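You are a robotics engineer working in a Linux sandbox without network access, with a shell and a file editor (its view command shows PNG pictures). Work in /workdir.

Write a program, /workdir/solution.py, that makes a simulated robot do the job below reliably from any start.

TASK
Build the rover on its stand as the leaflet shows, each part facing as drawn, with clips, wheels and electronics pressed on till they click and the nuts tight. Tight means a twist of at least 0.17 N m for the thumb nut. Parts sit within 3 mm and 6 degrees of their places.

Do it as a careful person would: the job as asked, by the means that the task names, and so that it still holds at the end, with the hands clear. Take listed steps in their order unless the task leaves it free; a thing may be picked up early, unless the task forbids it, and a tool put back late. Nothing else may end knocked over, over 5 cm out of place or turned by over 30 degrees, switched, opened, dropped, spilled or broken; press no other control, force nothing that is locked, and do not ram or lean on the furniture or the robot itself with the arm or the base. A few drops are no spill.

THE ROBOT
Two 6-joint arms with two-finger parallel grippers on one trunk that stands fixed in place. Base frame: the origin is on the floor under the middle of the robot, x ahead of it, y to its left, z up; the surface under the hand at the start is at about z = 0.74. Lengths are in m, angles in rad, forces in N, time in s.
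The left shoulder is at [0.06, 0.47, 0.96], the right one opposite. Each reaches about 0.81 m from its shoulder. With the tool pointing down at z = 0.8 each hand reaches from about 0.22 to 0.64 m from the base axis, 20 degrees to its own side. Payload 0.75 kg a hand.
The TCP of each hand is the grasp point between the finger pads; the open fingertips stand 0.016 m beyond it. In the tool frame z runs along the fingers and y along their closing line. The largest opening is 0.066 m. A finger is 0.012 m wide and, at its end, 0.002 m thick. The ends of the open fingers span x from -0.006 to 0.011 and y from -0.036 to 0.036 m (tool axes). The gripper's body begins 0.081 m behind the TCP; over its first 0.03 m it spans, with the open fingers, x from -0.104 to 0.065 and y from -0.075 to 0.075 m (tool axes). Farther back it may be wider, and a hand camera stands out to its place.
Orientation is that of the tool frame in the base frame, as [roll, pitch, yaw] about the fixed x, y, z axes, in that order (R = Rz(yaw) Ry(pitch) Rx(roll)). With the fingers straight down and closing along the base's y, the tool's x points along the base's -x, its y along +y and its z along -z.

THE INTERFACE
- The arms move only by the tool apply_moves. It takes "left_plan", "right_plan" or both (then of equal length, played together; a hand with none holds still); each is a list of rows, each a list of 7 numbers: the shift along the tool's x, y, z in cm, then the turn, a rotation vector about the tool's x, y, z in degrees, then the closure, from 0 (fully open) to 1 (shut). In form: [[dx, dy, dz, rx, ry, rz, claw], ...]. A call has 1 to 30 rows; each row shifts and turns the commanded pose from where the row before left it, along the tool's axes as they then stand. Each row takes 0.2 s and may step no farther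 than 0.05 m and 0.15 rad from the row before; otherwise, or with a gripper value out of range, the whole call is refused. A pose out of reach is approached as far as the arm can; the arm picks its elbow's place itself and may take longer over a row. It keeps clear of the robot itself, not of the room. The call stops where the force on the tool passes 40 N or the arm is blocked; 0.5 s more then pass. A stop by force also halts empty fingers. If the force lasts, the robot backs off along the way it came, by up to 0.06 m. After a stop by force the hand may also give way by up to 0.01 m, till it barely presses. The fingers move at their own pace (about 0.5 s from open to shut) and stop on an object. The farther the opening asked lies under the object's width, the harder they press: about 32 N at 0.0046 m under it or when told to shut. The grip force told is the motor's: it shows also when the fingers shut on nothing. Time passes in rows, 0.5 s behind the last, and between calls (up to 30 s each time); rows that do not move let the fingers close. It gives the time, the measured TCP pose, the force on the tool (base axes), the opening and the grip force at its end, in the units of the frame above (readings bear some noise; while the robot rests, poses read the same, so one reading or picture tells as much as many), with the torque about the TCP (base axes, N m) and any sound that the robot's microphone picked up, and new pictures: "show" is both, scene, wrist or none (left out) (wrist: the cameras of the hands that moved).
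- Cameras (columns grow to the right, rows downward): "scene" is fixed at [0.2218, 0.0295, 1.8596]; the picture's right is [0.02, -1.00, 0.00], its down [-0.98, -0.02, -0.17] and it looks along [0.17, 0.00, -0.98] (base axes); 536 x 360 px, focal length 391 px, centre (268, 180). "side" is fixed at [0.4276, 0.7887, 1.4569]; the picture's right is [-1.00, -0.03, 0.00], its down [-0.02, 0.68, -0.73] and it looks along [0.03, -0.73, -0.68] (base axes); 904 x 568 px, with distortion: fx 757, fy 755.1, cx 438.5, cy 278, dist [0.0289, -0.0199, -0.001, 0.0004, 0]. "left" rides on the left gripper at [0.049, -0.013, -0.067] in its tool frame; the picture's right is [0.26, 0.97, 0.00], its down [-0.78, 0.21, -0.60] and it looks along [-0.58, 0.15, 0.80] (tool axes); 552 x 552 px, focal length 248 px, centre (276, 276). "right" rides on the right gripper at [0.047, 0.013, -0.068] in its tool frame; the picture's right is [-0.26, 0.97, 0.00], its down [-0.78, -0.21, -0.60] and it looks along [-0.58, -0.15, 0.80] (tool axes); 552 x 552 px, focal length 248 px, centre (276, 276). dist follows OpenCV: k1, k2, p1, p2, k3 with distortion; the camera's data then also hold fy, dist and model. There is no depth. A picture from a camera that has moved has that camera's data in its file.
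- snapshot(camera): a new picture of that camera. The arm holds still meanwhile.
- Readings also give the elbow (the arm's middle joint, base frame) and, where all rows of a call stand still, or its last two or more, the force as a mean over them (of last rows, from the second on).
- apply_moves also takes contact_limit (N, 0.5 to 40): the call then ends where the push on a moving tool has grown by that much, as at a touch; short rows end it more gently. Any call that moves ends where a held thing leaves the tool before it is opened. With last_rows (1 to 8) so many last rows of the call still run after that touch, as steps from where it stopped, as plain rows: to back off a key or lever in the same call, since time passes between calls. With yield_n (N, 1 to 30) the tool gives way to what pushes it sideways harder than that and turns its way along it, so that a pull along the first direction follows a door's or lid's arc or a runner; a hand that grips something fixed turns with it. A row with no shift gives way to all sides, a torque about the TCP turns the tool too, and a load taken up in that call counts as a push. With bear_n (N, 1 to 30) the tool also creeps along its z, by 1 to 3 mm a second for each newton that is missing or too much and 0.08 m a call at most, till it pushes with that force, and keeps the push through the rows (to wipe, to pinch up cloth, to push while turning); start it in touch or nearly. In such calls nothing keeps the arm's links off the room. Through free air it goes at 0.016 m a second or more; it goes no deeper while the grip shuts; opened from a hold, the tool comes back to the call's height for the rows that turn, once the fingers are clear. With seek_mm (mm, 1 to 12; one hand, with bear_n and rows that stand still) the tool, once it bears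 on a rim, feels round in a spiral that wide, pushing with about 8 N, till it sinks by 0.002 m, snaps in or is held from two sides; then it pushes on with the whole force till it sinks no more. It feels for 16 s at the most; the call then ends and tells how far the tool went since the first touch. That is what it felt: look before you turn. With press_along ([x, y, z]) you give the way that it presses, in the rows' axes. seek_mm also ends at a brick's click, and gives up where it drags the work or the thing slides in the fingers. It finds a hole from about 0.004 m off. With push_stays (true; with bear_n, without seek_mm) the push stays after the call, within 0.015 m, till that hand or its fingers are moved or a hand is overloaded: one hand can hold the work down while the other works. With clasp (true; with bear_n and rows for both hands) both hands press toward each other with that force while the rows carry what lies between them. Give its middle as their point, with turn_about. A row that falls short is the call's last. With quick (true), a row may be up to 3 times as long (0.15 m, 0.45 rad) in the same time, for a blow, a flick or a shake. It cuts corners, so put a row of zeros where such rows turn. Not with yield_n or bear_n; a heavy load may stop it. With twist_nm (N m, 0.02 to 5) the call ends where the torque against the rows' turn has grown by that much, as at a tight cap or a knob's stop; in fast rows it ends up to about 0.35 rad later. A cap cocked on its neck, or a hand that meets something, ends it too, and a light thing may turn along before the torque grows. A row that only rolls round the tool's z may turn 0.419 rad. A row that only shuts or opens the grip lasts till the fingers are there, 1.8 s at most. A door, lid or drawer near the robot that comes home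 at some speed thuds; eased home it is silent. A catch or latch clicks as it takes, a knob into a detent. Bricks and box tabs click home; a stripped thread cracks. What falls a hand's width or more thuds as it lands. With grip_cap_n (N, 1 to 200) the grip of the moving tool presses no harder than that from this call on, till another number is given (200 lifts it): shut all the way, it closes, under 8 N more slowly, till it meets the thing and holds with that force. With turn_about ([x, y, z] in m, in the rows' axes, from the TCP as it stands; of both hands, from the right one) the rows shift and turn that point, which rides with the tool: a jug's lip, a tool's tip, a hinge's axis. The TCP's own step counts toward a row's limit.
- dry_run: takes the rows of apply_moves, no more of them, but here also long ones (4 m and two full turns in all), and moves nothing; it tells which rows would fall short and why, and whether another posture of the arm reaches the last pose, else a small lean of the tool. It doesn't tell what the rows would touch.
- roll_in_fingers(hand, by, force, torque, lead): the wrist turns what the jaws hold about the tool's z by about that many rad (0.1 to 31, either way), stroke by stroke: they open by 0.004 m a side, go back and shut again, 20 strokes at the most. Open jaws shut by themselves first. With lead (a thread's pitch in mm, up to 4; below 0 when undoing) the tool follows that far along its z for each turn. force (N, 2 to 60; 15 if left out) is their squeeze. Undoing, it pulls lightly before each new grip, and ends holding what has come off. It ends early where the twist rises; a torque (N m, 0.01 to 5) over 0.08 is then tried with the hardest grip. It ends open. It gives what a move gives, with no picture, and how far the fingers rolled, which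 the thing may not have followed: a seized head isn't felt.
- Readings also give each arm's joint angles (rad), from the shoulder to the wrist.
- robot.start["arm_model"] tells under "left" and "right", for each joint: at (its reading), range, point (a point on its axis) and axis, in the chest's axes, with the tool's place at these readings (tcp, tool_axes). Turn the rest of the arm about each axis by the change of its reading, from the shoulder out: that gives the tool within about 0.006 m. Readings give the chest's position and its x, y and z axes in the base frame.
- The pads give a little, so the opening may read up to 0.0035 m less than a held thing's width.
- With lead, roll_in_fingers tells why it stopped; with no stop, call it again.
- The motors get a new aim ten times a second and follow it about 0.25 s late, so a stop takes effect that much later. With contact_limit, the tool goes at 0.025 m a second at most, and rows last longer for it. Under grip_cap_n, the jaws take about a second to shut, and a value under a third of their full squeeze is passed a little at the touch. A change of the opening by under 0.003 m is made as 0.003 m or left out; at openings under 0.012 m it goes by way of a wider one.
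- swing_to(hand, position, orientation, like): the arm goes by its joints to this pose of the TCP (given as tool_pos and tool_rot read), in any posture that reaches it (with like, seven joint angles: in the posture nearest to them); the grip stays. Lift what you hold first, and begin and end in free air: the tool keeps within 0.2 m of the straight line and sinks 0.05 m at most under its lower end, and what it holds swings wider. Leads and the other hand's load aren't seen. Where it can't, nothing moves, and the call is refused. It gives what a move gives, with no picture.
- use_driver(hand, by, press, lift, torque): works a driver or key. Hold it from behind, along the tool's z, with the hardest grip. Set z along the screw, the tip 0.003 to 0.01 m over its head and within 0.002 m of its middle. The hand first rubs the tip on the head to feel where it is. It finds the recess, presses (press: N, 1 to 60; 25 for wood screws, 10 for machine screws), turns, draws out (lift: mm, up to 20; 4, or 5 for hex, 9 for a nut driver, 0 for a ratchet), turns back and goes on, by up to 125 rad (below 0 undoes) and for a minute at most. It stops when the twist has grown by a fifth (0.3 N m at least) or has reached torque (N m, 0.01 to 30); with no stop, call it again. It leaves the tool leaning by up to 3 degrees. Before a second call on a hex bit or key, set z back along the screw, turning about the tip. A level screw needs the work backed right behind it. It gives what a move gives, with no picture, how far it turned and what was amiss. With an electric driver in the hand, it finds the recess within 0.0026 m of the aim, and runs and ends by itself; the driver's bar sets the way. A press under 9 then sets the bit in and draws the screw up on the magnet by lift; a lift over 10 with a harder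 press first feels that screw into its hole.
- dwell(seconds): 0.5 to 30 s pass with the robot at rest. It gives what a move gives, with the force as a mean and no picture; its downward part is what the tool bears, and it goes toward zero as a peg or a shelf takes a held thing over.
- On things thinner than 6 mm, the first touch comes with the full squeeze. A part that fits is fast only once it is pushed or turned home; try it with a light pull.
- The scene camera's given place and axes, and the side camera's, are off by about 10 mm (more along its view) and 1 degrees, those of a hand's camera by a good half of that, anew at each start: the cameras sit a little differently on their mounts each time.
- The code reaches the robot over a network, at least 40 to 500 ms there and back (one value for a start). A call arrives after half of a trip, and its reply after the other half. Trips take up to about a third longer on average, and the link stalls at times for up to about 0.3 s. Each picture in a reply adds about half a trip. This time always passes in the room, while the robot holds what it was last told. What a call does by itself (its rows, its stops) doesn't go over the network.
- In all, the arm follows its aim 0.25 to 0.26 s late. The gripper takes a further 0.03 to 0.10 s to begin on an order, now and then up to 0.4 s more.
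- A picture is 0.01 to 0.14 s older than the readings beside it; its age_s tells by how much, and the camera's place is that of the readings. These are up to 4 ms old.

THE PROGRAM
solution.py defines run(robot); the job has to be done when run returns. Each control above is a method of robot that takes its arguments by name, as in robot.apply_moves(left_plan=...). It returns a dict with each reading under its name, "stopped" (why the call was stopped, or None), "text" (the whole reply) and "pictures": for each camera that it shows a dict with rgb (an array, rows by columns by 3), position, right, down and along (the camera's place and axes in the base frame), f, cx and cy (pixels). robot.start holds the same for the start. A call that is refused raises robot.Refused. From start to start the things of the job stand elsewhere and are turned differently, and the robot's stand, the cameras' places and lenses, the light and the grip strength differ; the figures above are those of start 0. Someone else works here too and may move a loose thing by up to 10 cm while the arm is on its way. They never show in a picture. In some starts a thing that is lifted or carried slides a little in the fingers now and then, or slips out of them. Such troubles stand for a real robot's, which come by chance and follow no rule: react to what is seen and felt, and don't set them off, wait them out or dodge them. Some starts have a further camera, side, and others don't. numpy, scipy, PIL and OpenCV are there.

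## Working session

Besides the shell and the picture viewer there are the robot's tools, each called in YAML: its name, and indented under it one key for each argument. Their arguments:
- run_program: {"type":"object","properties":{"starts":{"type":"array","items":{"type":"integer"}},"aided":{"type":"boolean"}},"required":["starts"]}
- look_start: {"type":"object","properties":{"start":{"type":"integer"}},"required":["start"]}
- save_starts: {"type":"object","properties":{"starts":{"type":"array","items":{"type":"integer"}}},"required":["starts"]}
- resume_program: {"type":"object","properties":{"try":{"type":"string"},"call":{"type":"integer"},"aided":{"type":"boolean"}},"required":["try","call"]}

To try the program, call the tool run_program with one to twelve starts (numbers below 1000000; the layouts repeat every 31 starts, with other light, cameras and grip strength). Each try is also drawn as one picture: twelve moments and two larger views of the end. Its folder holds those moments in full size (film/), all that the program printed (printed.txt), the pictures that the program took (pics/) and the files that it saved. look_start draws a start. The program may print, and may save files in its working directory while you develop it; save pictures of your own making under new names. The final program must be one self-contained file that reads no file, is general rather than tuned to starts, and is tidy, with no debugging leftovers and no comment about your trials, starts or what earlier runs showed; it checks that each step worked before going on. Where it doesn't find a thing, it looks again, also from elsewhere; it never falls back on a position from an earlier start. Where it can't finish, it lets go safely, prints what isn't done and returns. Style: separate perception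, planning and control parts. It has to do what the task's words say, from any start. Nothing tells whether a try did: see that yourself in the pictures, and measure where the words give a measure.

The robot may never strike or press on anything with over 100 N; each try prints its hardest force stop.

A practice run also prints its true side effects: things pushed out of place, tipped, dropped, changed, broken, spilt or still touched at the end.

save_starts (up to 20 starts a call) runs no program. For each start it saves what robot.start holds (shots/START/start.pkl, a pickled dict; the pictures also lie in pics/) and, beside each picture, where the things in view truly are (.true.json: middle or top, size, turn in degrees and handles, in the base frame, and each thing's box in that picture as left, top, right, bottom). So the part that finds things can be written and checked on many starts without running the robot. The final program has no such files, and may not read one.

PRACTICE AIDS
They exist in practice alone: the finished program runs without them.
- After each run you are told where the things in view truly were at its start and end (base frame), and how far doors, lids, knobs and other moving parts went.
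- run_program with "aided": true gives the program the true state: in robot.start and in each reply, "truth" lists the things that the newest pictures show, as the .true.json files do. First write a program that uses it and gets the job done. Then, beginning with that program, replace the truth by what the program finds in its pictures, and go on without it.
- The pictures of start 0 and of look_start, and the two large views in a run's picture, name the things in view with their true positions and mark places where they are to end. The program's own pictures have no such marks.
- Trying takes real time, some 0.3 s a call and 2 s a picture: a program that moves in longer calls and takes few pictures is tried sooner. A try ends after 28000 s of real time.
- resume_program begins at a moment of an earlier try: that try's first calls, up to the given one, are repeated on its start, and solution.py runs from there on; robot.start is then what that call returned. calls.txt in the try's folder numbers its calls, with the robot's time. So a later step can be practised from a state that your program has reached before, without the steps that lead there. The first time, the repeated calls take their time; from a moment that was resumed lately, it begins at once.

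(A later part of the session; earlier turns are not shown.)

```bash
cd /workdir && wc -l src/*.py dev/*.py && cat build.sh && ls
```

```text
   215 src/a_geometry.py
   264 src/b_models.py
   118 src/b_zrobot.py
   373 src/c_vision.py
   317 src/d_map.py
   205 src/e_finder.py
   149 src/f_planning.py
   285 src/f_transfer.py
   209 src/g_control.py
   151 src/h_job.py
   339 src/i_handling.py
   193 src/j_build.py
    89 dev/head.py
    22 dev/lib.py
    12 dev/mkstate.py
    87 dev/models0.py
    41 dev/plan_all.py
    25 dev/plan_lib.py
    25 dev/refind.py
   108 dev/shapefit.py
    17 dev/spot.py
     3 dev/sub.py
    24 dev/t_a.py
     7 dev/t_b.py
     9 dev/t_full.py
    17 dev/t_meas.py
    17 dev/t_nut.py
     6 dev/t_survey.py
    35 dev/tapelib.py
    22 dev/x1.py
    41 dev/x2.py
    20 dev/x3.py
    28 dev/x4.py
    22 dev/x5.py
    20 dev/x6.py
    80 dev/xlib.py
  3595 total
#!/bin/bash
# build.sh TAIL  -> dev build ; build.sh -> final build
cd /workdir
if [ -n "$1" ]; then cat src/*.py dev/head.py "$@" > solution.py; else cat src/*.py | grep -v '  #D$' > solution.py; fi
python3 -c "import ast;ast.parse(open('solution.py').read())"
build.sh
dev
pics
res.py
res.sh
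runs
shots
solution.py
src
start0
stocks
tmp
```

```bash
cd /workdir && cat src/i_handling.py
```

```text
class Fitting:
    """A held part on its way into a seat."""

    def __init__(self, visit, host):
        self.arm, self.load, self.seat, self.host = visit.arm, visit.arm.held, visit.stop.seat, host
        self.within = inv(host.T) @ self.load.kind.nearest(host.T @ self.seat.T, visit.T @ self.load.T)
        self.way = host.T[:3, :3] @ self.seat.way
        self.tips, self.planned = apply(inv(self.within) @ self.seat.T, self.seat.tips), visit.T

    def tip(self):
        """The middle of the points that touch first, in the tool's frame."""
        return apply(self.load.T, self.tips.mean(0))

    def aim(self, short, aside=0, turn=0.0):
        """The tool's pose with the part so far short of home, shifted aside and turned about its way."""
        home = self.host.T @ self.within
        return pose(aside - self.way * short) @ spin(turn * self.way, apply(home, self.tips.mean(0))) @ home @ inv(self.load.T)

    def push(self, force):
        return force * self.host.T[:3, :3] @ (self.seat.way + self.seat.lean)

    def strayed(self):
        """Whether the part has shifted so much in the fingers that the hand would leave its planned way."""
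        miss = gap(self.planned @ pose(PAD), self.aim(0) @ pose(PAD))
        return norm(miss[:3]) > 9 or norm(miss[3:]) > 12 * DEG

    def misses(self):
        return apply(self.host.T @ self.within, self.tips) - apply(self.arm.tool() @ self.load.T, self.tips)

    def short(self):
        """How far the hindmost tip is from home."""
        return (self.misses() @ self.way).max()

    def aside(self):
        miss = self.misses().mean(0)
        return self.way * (self.way @ miss) - miss


class Handler(Station):
    """Takes parts up and puts them down or into their seats."""

    def pinpoint(self, picture, part):
        """Makes sure that a part is where the map has it, or finds it close by."""
        poses = [spin(angle * DEG * EZ, part.middle()) @ part.T for angle in (0, -12, 12)]
        others = [other for other in self.world.parts if other is not part]
        results = []
        for T in [part.T] + [T for _, T in match_poses(picture, part.shape, poses, 12, others)[:2]]:
            trial = Part(part.kind, T)
            fit = Fit([(picture, trial)], [Finder.tie(trial)], others).run(6, 400)
            results.append((fit.quality(trial)[0] + 0.05 * (T is part.T), trial.T))
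        quality, T = max(results, key=lambda entry: entry[0])
        shift = np.abs(apply(T, part.shape.corners) - apply(part.kind.nearest(part.T, T), part.shape.corners)).max()
        note("pinpoint", part.kind.name, round(quality, 2), round(shift, 1))  #D
        if quality < 0.35:
            part.absences = 9
            raise Trouble(f"the {part.kind.name} is not where it was")
        if shift > 2.5:
            self.world.moved(part, T)

    def close_on(self, visit, part, narrowest, widest):
        """Brings the open fingers around a part and shuts them. They have to stop between two openings."""
        arm, grip = visit.arm, inv(part.T) @ visit.T
        arm.set_opening(visit.grasp.opening)
        self.go(arm, straight(arm.chain, visit.T, 40 * EZ)[-1], still=2, show="wrist")
        picture = arm.picture()
        self.pinpoint(picture, part)
        self.world.observe(picture, part, True)
        note_look(self, arm, picture, part)  #D
        arm.close_in(part.T @ grip, PAD, -EZ, [16], show="wrist")
        self.look(arm, part)
        arm.close_in(part.T @ grip, PAD, -EZ, [10, 4, 0])
        note("at grasp", apply(part.T @ grip, PAD) - apply(arm.tool(), PAD))  #D
        arm.set_opening(0, show="wrist")
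        if not narrowest < arm.opening < widest:
            arm.set_opening(visit.grasp.opening)
            arm.glide(pose(visit.stop.out) @ arm.tool())
            part.absences = 9
            raise Trouble(f"the {part.kind.name} is not properly between the fingers")

    def lift(self, visit, part, grip):
        """Makes a pinched part the hand's load and raises it, after drawing it out from under the rover if need be."""
        arm = visit.arm
        self.world.remove(part)
        arm.held = Load(part.kind, inv(arm.tool()) @ part.T, grip, visit.grasp.width)
        arm.held.settle(arm.picture(), self.world.parts)
        rover = Room([other.solid() for other in self.world.parts if other.seat or other.kind is STAND])
        if part.seat is None and Router(arm.chain, arm.bodies()[1:], rover).headroom(arm.tool(), 0 * EZ) < 3:
            arm.glide(pose(self.router(arm).sidestep(arm.tool())) @ arm.tool())
        arm.glide(pose(1.2 * visit.stop.out) @ arm.tool(), show="wrist")
        self.look(arm)

    def take(self, visit, part):
        grasp = visit.grasp
        square = inv(part.T) @ part.kind.nearest(part.T, visit.T @ inv(grasp.T)) @ grasp.T
        self.close_on(visit, part, grasp.width - 5.5, grasp.width + 2.5)
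        self.lift(visit, part, square)

    def fetch(self, visit, part):
        """Catches a part however it lies, and lays it down where the hands get at it well."""
        grip = inv(part.T) @ visit.T
        self.close_on(visit, part, 2.5, OPENING)
        self.lift(visit, part, grip)
        self.unload(visit.arm)

    def let_go(self, arm, opening, seat=None, levels=None):
        """Opens the fingers and lifts the hand. Returns the part that it leaves."""
        arm.relax()
        part = Part(arm.held.kind, arm.tool() @ arm.held.T, seat, levels)
        arm.set_opening(opening)
        arm.held = None
        self.world.parts.append(part)
        arm.glide(pose(35 * EZ) @ arm.tool(), show="wrist")
        return part

    def park(self, visit):
        arm = visit.arm
        goal = arm.held.kind.nearest(visit.stop.T, visit.T @ arm.held.T)
        self.go(arm, straight(arm.chain, goal @ inv(arm.held.T), 18 * EZ)[-1], still=2, show="wrist")
        self.look(arm)
        arm.close_in(goal @ inv(arm.held.T), PAD, -EZ, [6])
        arm.glide(pose(-2 * EZ) @ goal @ inv(arm.held.T))
        part = self.let_go(arm, visit.grasp.opening)
        part.T = part.kind.settled(part.T)
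        picture = arm.picture()
        self.pinpoint(picture, part)
        self.world.observe(picture, part, True)
        note_look(self, arm, picture, part)  #D

    def rehearse(self, visit):
        """Looks at a host with the empty hand, from where a large load will hide it."""
        arm, seat = visit.arm, visit.stop.seat
        arm.set_opening(visit.grasp.opening)
        self.go(arm, straight(arm.chain, visit.T, (seat.depth + 8) * EZ)[-1], still=2, show="wrist")
        self.look(arm, self.world.of(seat.host)[0], True)

    def unload(self, arm):
        """Lays a load down as it hangs in the fingers, and looks how it came to lie."""
        T = plan_unloading(self.world, arm)
        if T is None:
            raise Trouble(f"there is no room to lay the {arm.held.kind.name} down")
        self.go(arm, arm.chain.solve(pose(20 * EZ) @ T))
        arm.close_in(T, PAD, -EZ, [10, 4, 0])
        part = self.let_go(arm, arm.opening + 12)
        self.world.remove(part)
        self.search_around(part.middle())

    def enter(self, fitting, aside, turn):
        """Nears a seat and feels whether the held part goes in."""
        arm, depth, way = fitting.arm, fitting.seat.depth, fitting.way
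        arm.close_in(fitting.aim(depth, aside, turn), fitting.tip(), way, [11, 7], show="wrist")
        self.look(arm, fitting.host)
        self.check_pose(fitting)
        arm.close_in(fitting.aim(depth, aside, turn), fitting.tip(), way, [4.5, 2])
        note("before", fitting.misses().mean(0), gap(arm.tool(), fitting.aim(depth))[3:] / DEG)  #D
        arm.glide(fitting.aim(depth - 7, aside, turn), step=2.5, show="wrist")
        self.look(arm, fitting.host)
        note("probe", aside, round(turn / DEG, 1), fitting.misses().mean(0), fitting.misses() @ way, arm.force)  #D
        return fitting.short() < depth - 2.3

    @staticmethod
    def check_pose(fitting):
        if fitting.strayed():
            raise Trouble(f"the {fitting.seat.kind.name} has shifted in the fingers")

    def slide(self, fitting):
        """Moves a part that has entered its seat on, as far as it goes without force. Returns whether that is home."""
        seat = fitting.seat
        end = seat.slack - 2 if seat.fix in ("screw", "squeeze") else 0
        while fitting.short() > end + 1 and not fitting.arm.clicked():
            short = fitting.short()
            if seat.fix == "squeeze":
                fitting.arm.glide(fitting.aim(end - 1), step=3, push=fitting.push(2), show="wrist")
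            else:
                fitting.arm.glide(fitting.aim(max(short - 12, end - 3), fitting.aside()), step=3, show="wrist")
            self.look(fitting.arm, fitting.host)
            note("advance", fitting.misses().mean(0), fitting.misses() @ fitting.way, fitting.arm.force)  #D
            if fitting.short() > short - 2:
                break
        return fitting.short() < fitting.seat.slack

    def press(self, fitting):
        """Pushes harder and harder till the part clicks or something gives way."""
        arm, seat = fitting.arm, fitting.seat
        arm.aim, rest, start = arm.reading, arm.posture(), apply(arm.tool(), PAD)
        for force in (6, 9, 12, 16, 20, 25):
            if arm.clicked() or norm(apply(arm.tool(), PAD) - start) > seat.slack + 2:
                break
            arm.follow([rest], 2, push=fitting.push(force))
            note("push", force, arm.force, apply(arm.tool(), PAD) - start)  #D

    def back_out(self, fitting):
        """Draws the held part straight out of its seat."""
        arm = fitting.arm
        arm.glide(pose(fitting.way * min(fitting.short() - fitting.seat.depth - 16, 0)) @ arm.tool(), show="wrist")

    def insert(self, fitting):
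        """Brings a held part home in its seat, trying places around the likeliest one."""
        arm, seat, presses = fitting.arm, fitting.seat, 0
        for aside, turn in search_pattern(fitting.way, norm(np.ptp(fitting.tips, axis=0))):
            if self.enter(fitting, aside, turn) and self.slide(fitting):
                if seat.fix != "click":
                    return
                self.press(fitting)
                presses += 1
            if seat.fix in ("click", "squeeze") and arm.clicked():
                return
            if presses == 2:
                break
            self.back_out(fitting)
            self.look(arm, fitting.host, True)
        arm.held.refused = True
        seat.failures.append(arm.tool())
        raise Trouble(f"the {seat.kind.name} does not go home in its seat")

    def misfit(self, part, pictures):
        """How well pictures show a part near its seat, its pose, and how far off that is as a share of what is allowed."""
        host, others = self.world.of(part.seat.host)[0], [other for other in self.world.parts if other is not part]
        home, results = part.kind.nearest(host.T @ part.seat.T, part.T), []
        for T, reach, favour in ((home, 3, 0.05), (part.T, 8, 0)):
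            trial = Part(part.kind, T)
            fit = Fit([(picture, trial) for picture in pictures], [Tie(trial, reach / 2, reach * 0.6 * DEG)], others).run(reach, 400)
            results.append((fit.quality(trial)[0] + favour, trial.T))
        quality, T = max(results, key=lambda entry: entry[0])
        miss = gap(home, part.kind.nearest(T, home))
        note("misfit", part.kind.name, len(pictures), round(quality, 2), miss * [1, 1, 1, 57, 57, 57])  #D
        return quality, T, max(norm(miss[:3]) / 3, norm(miss[3:]) / (6 * DEG))

    def confirm(self, arm, part, caught):
        """Makes sure that a part that was let go sits in its seat; in doubt it looks from two more sides.

        caught: whether it was heard or felt to take hold, so that only clear pictures can tell otherwise.
        """
        host = self.world.of(part.seat.host)[0]
        pictures = [self.look(arm, host, True)[0]]
        quality, T, share = self.misfit(part, pictures)
        if quality < 0.42 or share > 0.7:
            outward = unit((part.middle() - arm.chain.shoulder) * [1, 1, 0])
            for side in SIDES:
                picture = self.view(arm, part.middle(), 140, unit(0.5 * outward + 0.6 * side * np.cross(EZ, outward) - EZ))
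                if picture:
                    self.world.observe(picture, host, True)
                    note_look(self, arm, picture, host)  #D
                    pictures.append(picture)
            quality, T, share = self.misfit(part, pictures)
        if quality < (0.15 if caught else 0.33):
            self.world.remove(part)
            self.search_around(part.middle())
            raise Trouble(f"the {part.kind.name} is not in its seat")
        if share > (1.6 if caught else 1) and quality > 0.33:
            part.levels = [T]
            self.world.moved(part, T)
            raise Trouble(f"the {part.kind.name} sits askew")

    def mount(self, visit):
        arm, seat, host = visit.arm, visit.stop.seat, self.world.of(visit.stop.seat.host)[0]
        fitting, arm.sounds = Fitting(visit, host), ""
        self.check_pose(fitting)
        self.go(arm, straight(arm.chain, fitting.aim(seat.depth + 12), 10 * EZ)[-1], still=2, show="wrist")
        self.look(arm, host, True)
        self.check_pose(fitting)
        try:
            self.insert(fitting)
        except Trouble:
            if arm.gripping() and not arm.clicked():
                arm.relax()
                self.back_out(fitting)
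                raise
        note("seated", fitting.misses().mean(0))  #D
        part = self.let_go(arm, visit.grasp.opening, seat, [host.T @ seat.T])
        if seat.fix in ("screw", "squeeze"):
            self.look(arm, host, True)
        else:
            self.confirm(arm, part, arm.clicked())
            part.fast = seat.fix == "drop" or arm.clicked()

    def squeeze(self, wheel):
        """Presses a wheel home by pinching it together with its motor, which leaves the rover at rest."""
        host = self.world.of(wheel.seat.host)[0]
        home = Part(WHEEL, host.T @ wheel.seat.T)
        visits = plan_pinch(self.arms, home, self.world.obstacles(), WHEEL_AND_MOTOR)[1]
        if not visits:
            raise Trouble("no hand can press the wheel on")
        arm, grip = visits[0].arm, inv(host.T) @ visits[0].T
        arm.set_opening(OPENING)
        self.go(arm, straight(arm.chain, host.T @ grip, 45 * EZ)[-1], still=2, show="wrist")
        self.look(arm, host)
        arm.close_in(host.T @ grip, PAD, -EZ, [30, 18], show="wrist")
        self.look(arm, host)
        arm.close_in(host.T @ grip, PAD, -EZ, [10, 4, 0])
        note("at squeeze", apply(host.T @ grip, PAD) - apply(arm.tool(), PAD), arm.hand, round(angle_between(grip[:3, 2], -EZ) / DEG))  #D
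        arm.sounds = ""
        arm.set_opening(0)
        note("squeezed", apply(host.T @ grip, PAD) - apply(arm.tool(), PAD), arm.opening)  #D
        clicked, flush = arm.clicked(), 47 < arm.opening < 50
        arm.set_opening(OPENING)
        arm.glide(pose(45 * EZ) @ arm.tool(), show="wrist")
        self.confirm(arm, wheel, clicked)
        if not clicked and not flush:
            raise Trouble("the wheel does not click")
        wheel.fast = True

    def regrip(self, arm, nut, height, path):
        """Takes the open fingers along a path over a nut on its post, and shuts them on it at the end."""
        arm.glide(*(pose((height + 11) * EZ) @ nut.T @ tool for tool in path), step=5, turn=0.15, show="wrist")
        self.look(arm, nut)
        arm.close_in(pose(height * EZ) @ nut.T @ path[-1], PAD, -EZ, [8, 5, 2.5, 0] if arm.lost else [4, 0])
        note("regrip", apply(pose(height * EZ) @ nut.T @ path[-1], PAD) - apply(arm.tool(), PAD))  #D
        arm.set_opening(0)
        if abs(arm.opening - 22.6) > 2.5:
            raise Trouble("the thumb nut is not properly between the fingers")

    def screw(self, nut):
        """Turns a nut down its post till the twist rises, tightens it, and feels once more that it holds."""
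        arm, stroke = plan_stroke(self.world, self.arms, nut)
        if arm is None:
            raise Trouble("no hand can turn the thumb nut")
        arm.set_opening(32)
        self.go(arm, straight(arm.chain, nut.T @ stroke[0], 25 * EZ)[-1], still=2, show="wrist")
        self.look(arm, nut, True)
        arm.close_in(nut.T @ stroke[0], PAD, -EZ, [19])
        stage, at = 0, 0
        while stage < 3:
            if nut.turned > 1.6 * THREAD_TURN:
                raise Trouble("the thumb nut does not get tight")
            height = max(THREAD_TURN - nut.turned, 0) * THREAD_LEAD + (nut.levels[0] - nut.T)[2, 3] - 0.5
            self.regrip(arm, nut, height, stroke[at::-1])
            poses = pose((height - 1) * EZ) @ nut.T @ stroke[1:]
            stalled = arm.wind(poses[:5], TIGHT_TWIST) if stage == 1 else arm.wind(poses, SEATED_TWIST)
            at = int(np.argmin([norm(gap(nut.T @ tool, arm.tool())[3:]) for tool in stroke]))
            nut.turned += at * STROKE_STEP
            stage = stage + 1 if stage == 1 or stalled and nut.turned > 0.8 * THREAD_TURN else 0
            note("turn", round(nut.turned, 1), stalled, stage, at, apply(pose(height * EZ) @ nut.T @ stroke[at], PAD) - apply(arm.tool(), PAD), round(arm.opening, 1), [(t['yaw'], t['centre'][2]) for t in arm.reply.get('truth', []) if 'nut' in t['name'] and norm(t['centre'][:2] - nut.T[:2, 3] / 1000) < 0.02])  #D
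            arm.set_opening(32)
        arm.glide(pose(30 * EZ) @ arm.tool(), show="wrist")
        self.look(arm, nut)
        self.confirm(arm, nut, True)
        nut.fast = True
```

```bash
cd /workdir && cat src/j_build.py src/h_job.py
```

```text
class Builder(Handler):
    """Works through the leaflet."""

    def __init__(self, robot):
        super().__init__(robot)
        self.seats = [seat for step in assembly_steps() for seat in step]
        self.clearings, self.searches, self.prepared, self.retired = collections.Counter(), 0, False, False

    def host_pose(self, kind):
        """Where a host is, or where it will be."""
        seated = [part for part in self.world.of(kind) if not part.loose()]
        seat = next((seat for seat in self.seats if seat.kind is kind), None)
        return seated[0].T if seated else self.host_pose(seat.host) @ seat.T

    def goals(self, seats):
        return [Stop(self.host_pose(seat.host), seat) for seat in seats]

    def filled(self, seat):
        return any(part.seat is seat and part.fast for part in self.world.parts)

    def open_seats(self, kind):
        return [seat for seat in self.seats if seat.kind is kind and not self.filled(seat)]

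    def holder(self):
        return next((arm for arm in self.arms if arm.held), None)

    def put_aside(self, part, keep_out=(), depth=0):
        """Moves a part to a free place from which it can later go to its seat."""
        goals = self.goals(self.open_seats(part.kind))
        _, visits = plan_transfers(self.world, self.arms, part, goals, aside=True, keep_out=keep_out)
        if not visits:
            self.rescue(part, depth)
            raise Trouble(f"there was no way to put the {part.kind.name} aside")
        if self.make_way(part, visits[:2], keep_out, depth + 1):
            self.take(visits[0], part)
            self.park(visits[1])

    def rescue(self, part, depth=0):
        """Looks closely at a part for which there is no plan; if it is still there, fetches it to a better place."""
        self.search_around(part.middle(), part)
        visits = plan_fetch(self.world, self.arms, part) if part in self.world.parts and part.loose() else []
        if visits and self.make_way(part, visits, (), depth + 1):
            self.fetch(visits[0], part)

    def make_way(self, part, visits, keep_out=(), depth=0):
        """True if nothing is in the way of the visits; otherwise it puts one thing aside."""
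        blockers = [blocker for visit in visits for blocker in visit.blockers if blocker is not part]
        if blockers and depth > 2:
            raise Trouble("too many things are in the way")
        if blockers:
            self.put_aside(blockers[0], [*keep_out, *(thing for visit in visits for thing in visit.space(part.kind))], depth)
        return not blockers

    def endangered(self, part):
        """Whether a loose part lies where the rover is to be, or where it will be out of the hands' reach in its turn."""
        kinds, stand = [seat.kind for seat in self.seats], self.world.of(STAND)[0]
        earlier = self.seats[:kinds.index(part.kind)]
        if not earlier or norm(part.middle() - stand.middle()) > 260:
            return False
        if clearance(part.solid(), Thing(rover_shadow(len(earlier) >= kinds.index(WHEEL)), stand.T)) < 8:
            return True
        fixed = [thing for thing in self.world.obstacles() if thing.part is None or not thing.part.loose()]
        rover = [Thing(seat.kind.body, self.host_pose(seat.host) @ seat.T) for seat in earlier if not self.filled(seat)]
        return plan_pinch(self.arms, part, fixed + rover)[0] >= plan_pinch(self.arms, part, fixed)[0] + 4

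    def clear_stand(self):
        """True if no loose part is endangered by the rover; otherwise it puts one aside, in four tries at most."""
        for part in self.world.parts:
            if part.loose() and self.clearings[part] < 4:
                self.clearings[part] += 1
                if self.endangered(part):
                    self.put_aside(part)
                    return False
                self.clearings[part] = 4
        return True

    def choose(self, seat):
        """The part that is easiest to bring to a seat, and the visits for that. One that sits there amiss comes first."""
        if not self.candidates(seat):
            self.take_stock([seat.kind])
        best, goals = (np.inf, [], None), self.goals([seat])
        for part in sorted(self.candidates(seat), key=lambda part: part.middle()[1] * np.sign(seat.T[0, 3])):
            if best[0] > 2 * Transfers.TRANSFER:
                best = min(best, (*plan_transfers(self.world, self.arms, part, goals), part), key=lambda entry: entry[0])
        if not best[1]:
            for part in self.candidates(seat):
                self.rescue(part)
            raise Trouble(f"no {seat.kind.name} could be brought to its seat")
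        return best[2], best[1]

    def candidates(self, seat):
        parts = self.world.of(seat.kind)
        return [part for part in parts if part.seat is seat] or [part for part in parts if part.loose()]

    def put(self, visit):
        if visit.stop.seat:
            self.mount(visit)
        else:
            self.park(visit)

    def go_on_with(self, arm, seat):
        """Finds a new way for a part that is still in a hand."""
        load, due = arm.held, arm.held.kind is seat.kind
        goals = self.goals([seat] if due else self.open_seats(load.kind))
        visits = [] if load.absences else plan_transfers(self.world, self.arms, load, goals, arm, load.refused or not due)[1]
        if visits and not visits[0].blockers:
            self.put(visits[0])
        else:
            self.unload(arm)

    def advance(self, seat):
        """Makes one transfer toward filling a seat."""
        if self.holder():
            return self.go_on_with(self.holder(), seat)
        self.update_map()
        for part in self.world.parts:
            if part.seat is seat and seat.fix in ("screw", "squeeze"):
                return self.screw(part) if seat.fix == "screw" else self.squeeze(part)
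        if self.clear_stand():
            part, visits = self.choose(seat)
            if self.make_way(part, visits):
                if visits[1].stop.seat and part.kind in (CHASSIS, DECK) and part.loose():
                    self.rehearse(visits[1])
                self.take(visits[0], part)
                self.put(visits[1])

    def recover(self):
        """Gets the empty hands clear after a trouble, and looks for a part that has left the fingers."""
        for arm in self.arms:
            dropped = arm.held is not None and not arm.gripping()
            if arm.lost:
                arm.relax()
            if dropped:
                arm.held = None
            if arm.held is None and arm.closure == 1:
                arm.set_opening(arm.opening + 10)
                arm.glide(pose(30 * EZ) @ arm.tool())
                arm.set_opening(max(arm.opening, 35))
            if dropped:
                self.search_around(apply(arm.tool(), PAD))

    def persist(self, step, done, patience):
        """Repeats a step till it has done its work, recovering from so many troubles. Returns whether it has."""
        troubled = False
        for _ in range(patience + 20):
            if done() or patience < 0:
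                break
            try:
                if troubled:
                    self.recover()
                troubled = False
                step()
            except (Trouble, self.robot.Refused) as trouble:
                print(f"Trouble: {trouble}")
                note("TROUBLE", trouble)  #D
                troubled, patience = True, patience - 1
            if not troubled: checkpoint(self)  #D
        return done()

    def fill(self, seat):
        return self.persist(lambda: self.advance(seat), lambda: self.filled(seat), 8)

    def prepare(self):
        """Calibrates the arms and maps the table. A nut may lie hidden under the deck till that is taken away."""
        if not self.world.sightings:
            self.searches += 1
            self.get_bearings(self.searches % 2 == 0)
        self.take_stock(KIT, (0, 1))
        self.take_stock(set(KIT) - {NUT}, (2,))
        self.prepared = True

    def retire(self):
        """Lays down what a hand still holds, and takes both hands away from the table."""
        self.recover()
        if self.holder():
            self.unload(self.holder())
        for arm in self.arms:
            self.go(arm, arm.home)
        self.retired = True

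    def work(self):
        """Builds the rover as far as it can, and tells what is not done."""
        if self.persist(self.prepare, lambda: self.prepared, 3):
            all(self.fill(seat) for seat in self.seats)
        self.persist(self.retire, lambda: self.retired, 2)
        undone = [seat.kind.name for seat in self.seats if not self.filled(seat)]
        print("Not done: " + ", ".join(undone) if undone else "The rover is built.")


def run(robot):
    Builder(robot).work()


# ======================================================================================
# The job
# ======================================================================================

class Station:
    """Both arms and their map: looking and getting about."""

    def __init__(self, robot):
        self.robot = robot
        self.arms = [Arm(robot, hand) for hand in HANDS]
        self.world = World([arm.calibration for arm in self.arms])

    def router(self, arm):
        return Router(arm.chain, arm.bodies(), Room(self.world.obstacles()))

    def go(self, arm, q, **options):
        """Takes an arm to a posture by a free way, after sending the other one home."""
        for other in self.arms:
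            if other is not arm and np.abs(other.posture() - other.home).max() > 0.2 and q is not arm.home:
                self.go(other, other.home)
        legs = self.router(arm).route(arm.posture(), q)
        if legs is None:
            raise Trouble("no free way")
        if not arm.travel(legs, **options):
            raise Trouble("the arm was stopped on its way")

    def view(self, arm, target, distance, direction=-EZ, roll=None):
        """A picture of a point from about that far and that direction, or None if there is no such place."""
        router = self.router(arm)
        for q in viewpoints(arm.chain, arm.calibration.mount(), target, distance, direction, arm.posture(), roll)[:60]:
            if router.margin([q], 25) >= 25:
                self.go(arm, q, still=2, show="wrist")
                return arm.picture()
        return None

    def look(self, arm, focus=None, thorough=False):
        """Updates what the hand holds and where the arm is from a new picture. Returns it and the parts' qualities."""
        picture = arm.picture()
        if arm.held:
            arm.held.absences = (arm.held.absences + 1) * (arm.held.follow(picture, self.world.parts) < 0.22)
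            if arm.held.absences: note_look(self, arm, picture, focus); note("LOAD UNSEEN")  #D
            if not arm.gripping() or arm.held.absences > 1:
                raise Trouble(f"the {arm.held.kind.name} has slipped")
        qualities = self.world.observe(picture, focus, thorough)
        note_look(self, arm, picture, focus)  #D
        return picture, qualities

    def overview(self, by_hand):
        """Pictures of the whole table, from the fixed cameras or from high up with the hands' ones."""
        if by_hand:
            views = [self.view(arm, np.array([520, 0, TABLE_Z]), 480, unit(0.45 * EX - EZ)) for arm in self.arms]
            return [picture for picture in views if picture]
        for arm in self.arms:
            arm.swing(arm.home)
        cameras = [name for name in ("scene", "side") if name in self.robot.start["pictures"]]
        return [Picture(self.robot.snapshot(camera=name)["pictures"][name]) for name in cameras]

    def get_bearings(self, by_hand):
        """Finds the leaflet and the stand, and calibrates both arms on the stand."""
        pictures = self.overview(by_hand)
        leaflet = self.world.of(LEAFLET)[0] if self.world.of(LEAFLET) else find_leaflet(pictures)
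        stand = leaflet and find_stand(pictures, [leaflet])
        if not stand:
            raise Trouble("the leaflet and the stand are not to be seen")
        note("leaflet", leaflet.T[:3, 3], "stand", stand.T[:3, 3])  #D
        self.world.parts = [leaflet, stand]
        self.world.table = np.vstack([stand.middle(), apply(leaflet.T, [(0, -200, 0), (0, 200, 0)])])
        for arm in self.arms:
            outward = unit((stand.middle() - arm.chain.shoulder) * [1, 1, 0])
            aside = np.cross(EZ, outward)
            views = [(260, 0.3, 0, 0), (230, 0.4, 0.5, 1.3), (230, 0.4, -0.5, -1.3), (230, 1.0, 0, 0), (220, 0.7, 0, 2.6)]
            pictures = [self.view(arm, stand.middle(), distance, unit(out * outward + side * aside - EZ), roll)
                        for distance, out, side, roll in views]
            pictures = [picture for picture in pictures if picture]
            arm.calibration.find_fingers(pictures)
            for picture in pictures:
                picture.screen()
                quality = follow_up(picture, stand, 80, [leaflet])
                note("stand view", round(quality, 2), gap(picture.T, arm.calibration.camera(picture.reading)))  #D
                if quality > 0.4:
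                    self.world.register(picture, 2, [stand])
                    self.world.adjust(5)
            if sum(sighting.calibration is arm.calibration for sighting in self.world.sightings) < 2:
                self.world.sightings = []
                raise Trouble("the stand is not where it seemed to be")

    def survey(self, round_number):
        """Pictures of the whole table; later rounds look from nearer and from other sides."""
        xs, ys, distance = ((290, 450, 600, 720), (70, 270, 470), 290)
        if round_number:
            xs, ys, distance = ((270, 400, 530, 660), (30 + 40 * round_number, 220, 380, 540), 215)
        pictures = []
        for arm in self.arms[::-1]:
            side = np.sign(arm.chain.shoulder[1])
            for row, y in enumerate(ys):
                for x in xs[::(-1) ** row]:
                    direction = unit([0.35 * bool(round_number), (0, 0.35, -0.35)[round_number] * side, -1])
                    pictures.append(self.view(arm, np.array([x, y * side, TABLE_Z]), distance, direction))
        return [picture for picture in pictures if picture]

    def missing(self):
        """How many parts of each kind are not on the map."""
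        counts = {kind: count - len(self.world.of(kind)) - sum(arm.holds(kind) for arm in self.arms)
                  for kind, count in KIT.items()}
        return {kind: count for kind, count in counts.items() if count > 0}

    def wanted(self):
        """What to look for, and how many of each: the missing parts and holders, the large ones first."""
        wanted = [*self.missing().items(), *((kind, 1) for kind in HOLDERS if not self.world.of(kind))]
        return sorted(wanted, key=lambda entry: -entry[0].shape.radius)

    def take_stock(self, needed, rounds=(0, 1, 2)):
        """Looks over the table till all parts of the needed kinds are on the map."""
        for round_number in rounds:
            if not set(needed) & set(self.missing()):
                return
            finder = Finder(self.world, self.survey(round_number))
            finder.tighten(reach=6)
            for kind, count in self.wanted():
                if finder.find(kind, count) and kind in (CHASSIS, DECK, MOTOR):
                    finder.tighten()
            finder.tighten()

    def nearest_arm(self, point):
        return min(self.arms, key=lambda arm: norm(point - arm.chain.shoulder) + 500 * bool(arm.held))

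    def search_around(self, spot, doubted=None):
        """Looks around a place from several sides, and enters what is missing from the map there.

        A doubted part stays on the map only if two of the pictures show it.
        """
        arm, target = self.nearest_arm(spot), np.array([*spot[:2], TABLE_Z])
        outward = unit((target - arm.chain.shoulder) * [1, 1, 0])
        shifts = [70 * rot(a * DEG * EZ) @ outward for a in (0, 120, 240)]
        pictures = [self.view(arm, target + shift, 225, unit(0.45 * outward - shift / 200 - EZ)) for shift in shifts]
        finder = Finder(self.world, [picture for picture in pictures + [self.view(arm, target, 180)] if picture])
        finder.tighten()
        readings = [sighting.reading for sighting in self.world.sightings if sighting.part is doubted]
        if doubted and sum(picture.reading is reading for picture in finder.pictures for reading in readings) < 2:
            self.world.remove(doubted)
        for kind, count in self.wanted():
            finder.find(kind, count)
        finder.tighten()

    def update_map(self):
        """Finds again the parts that are not fast and that pictures no longer show in their places."""
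        for part in list(self.world.parts):
            if part.kind in KIT and not part.fast and part.absences >= 3:
                self.search_around(part.middle(), part)
```

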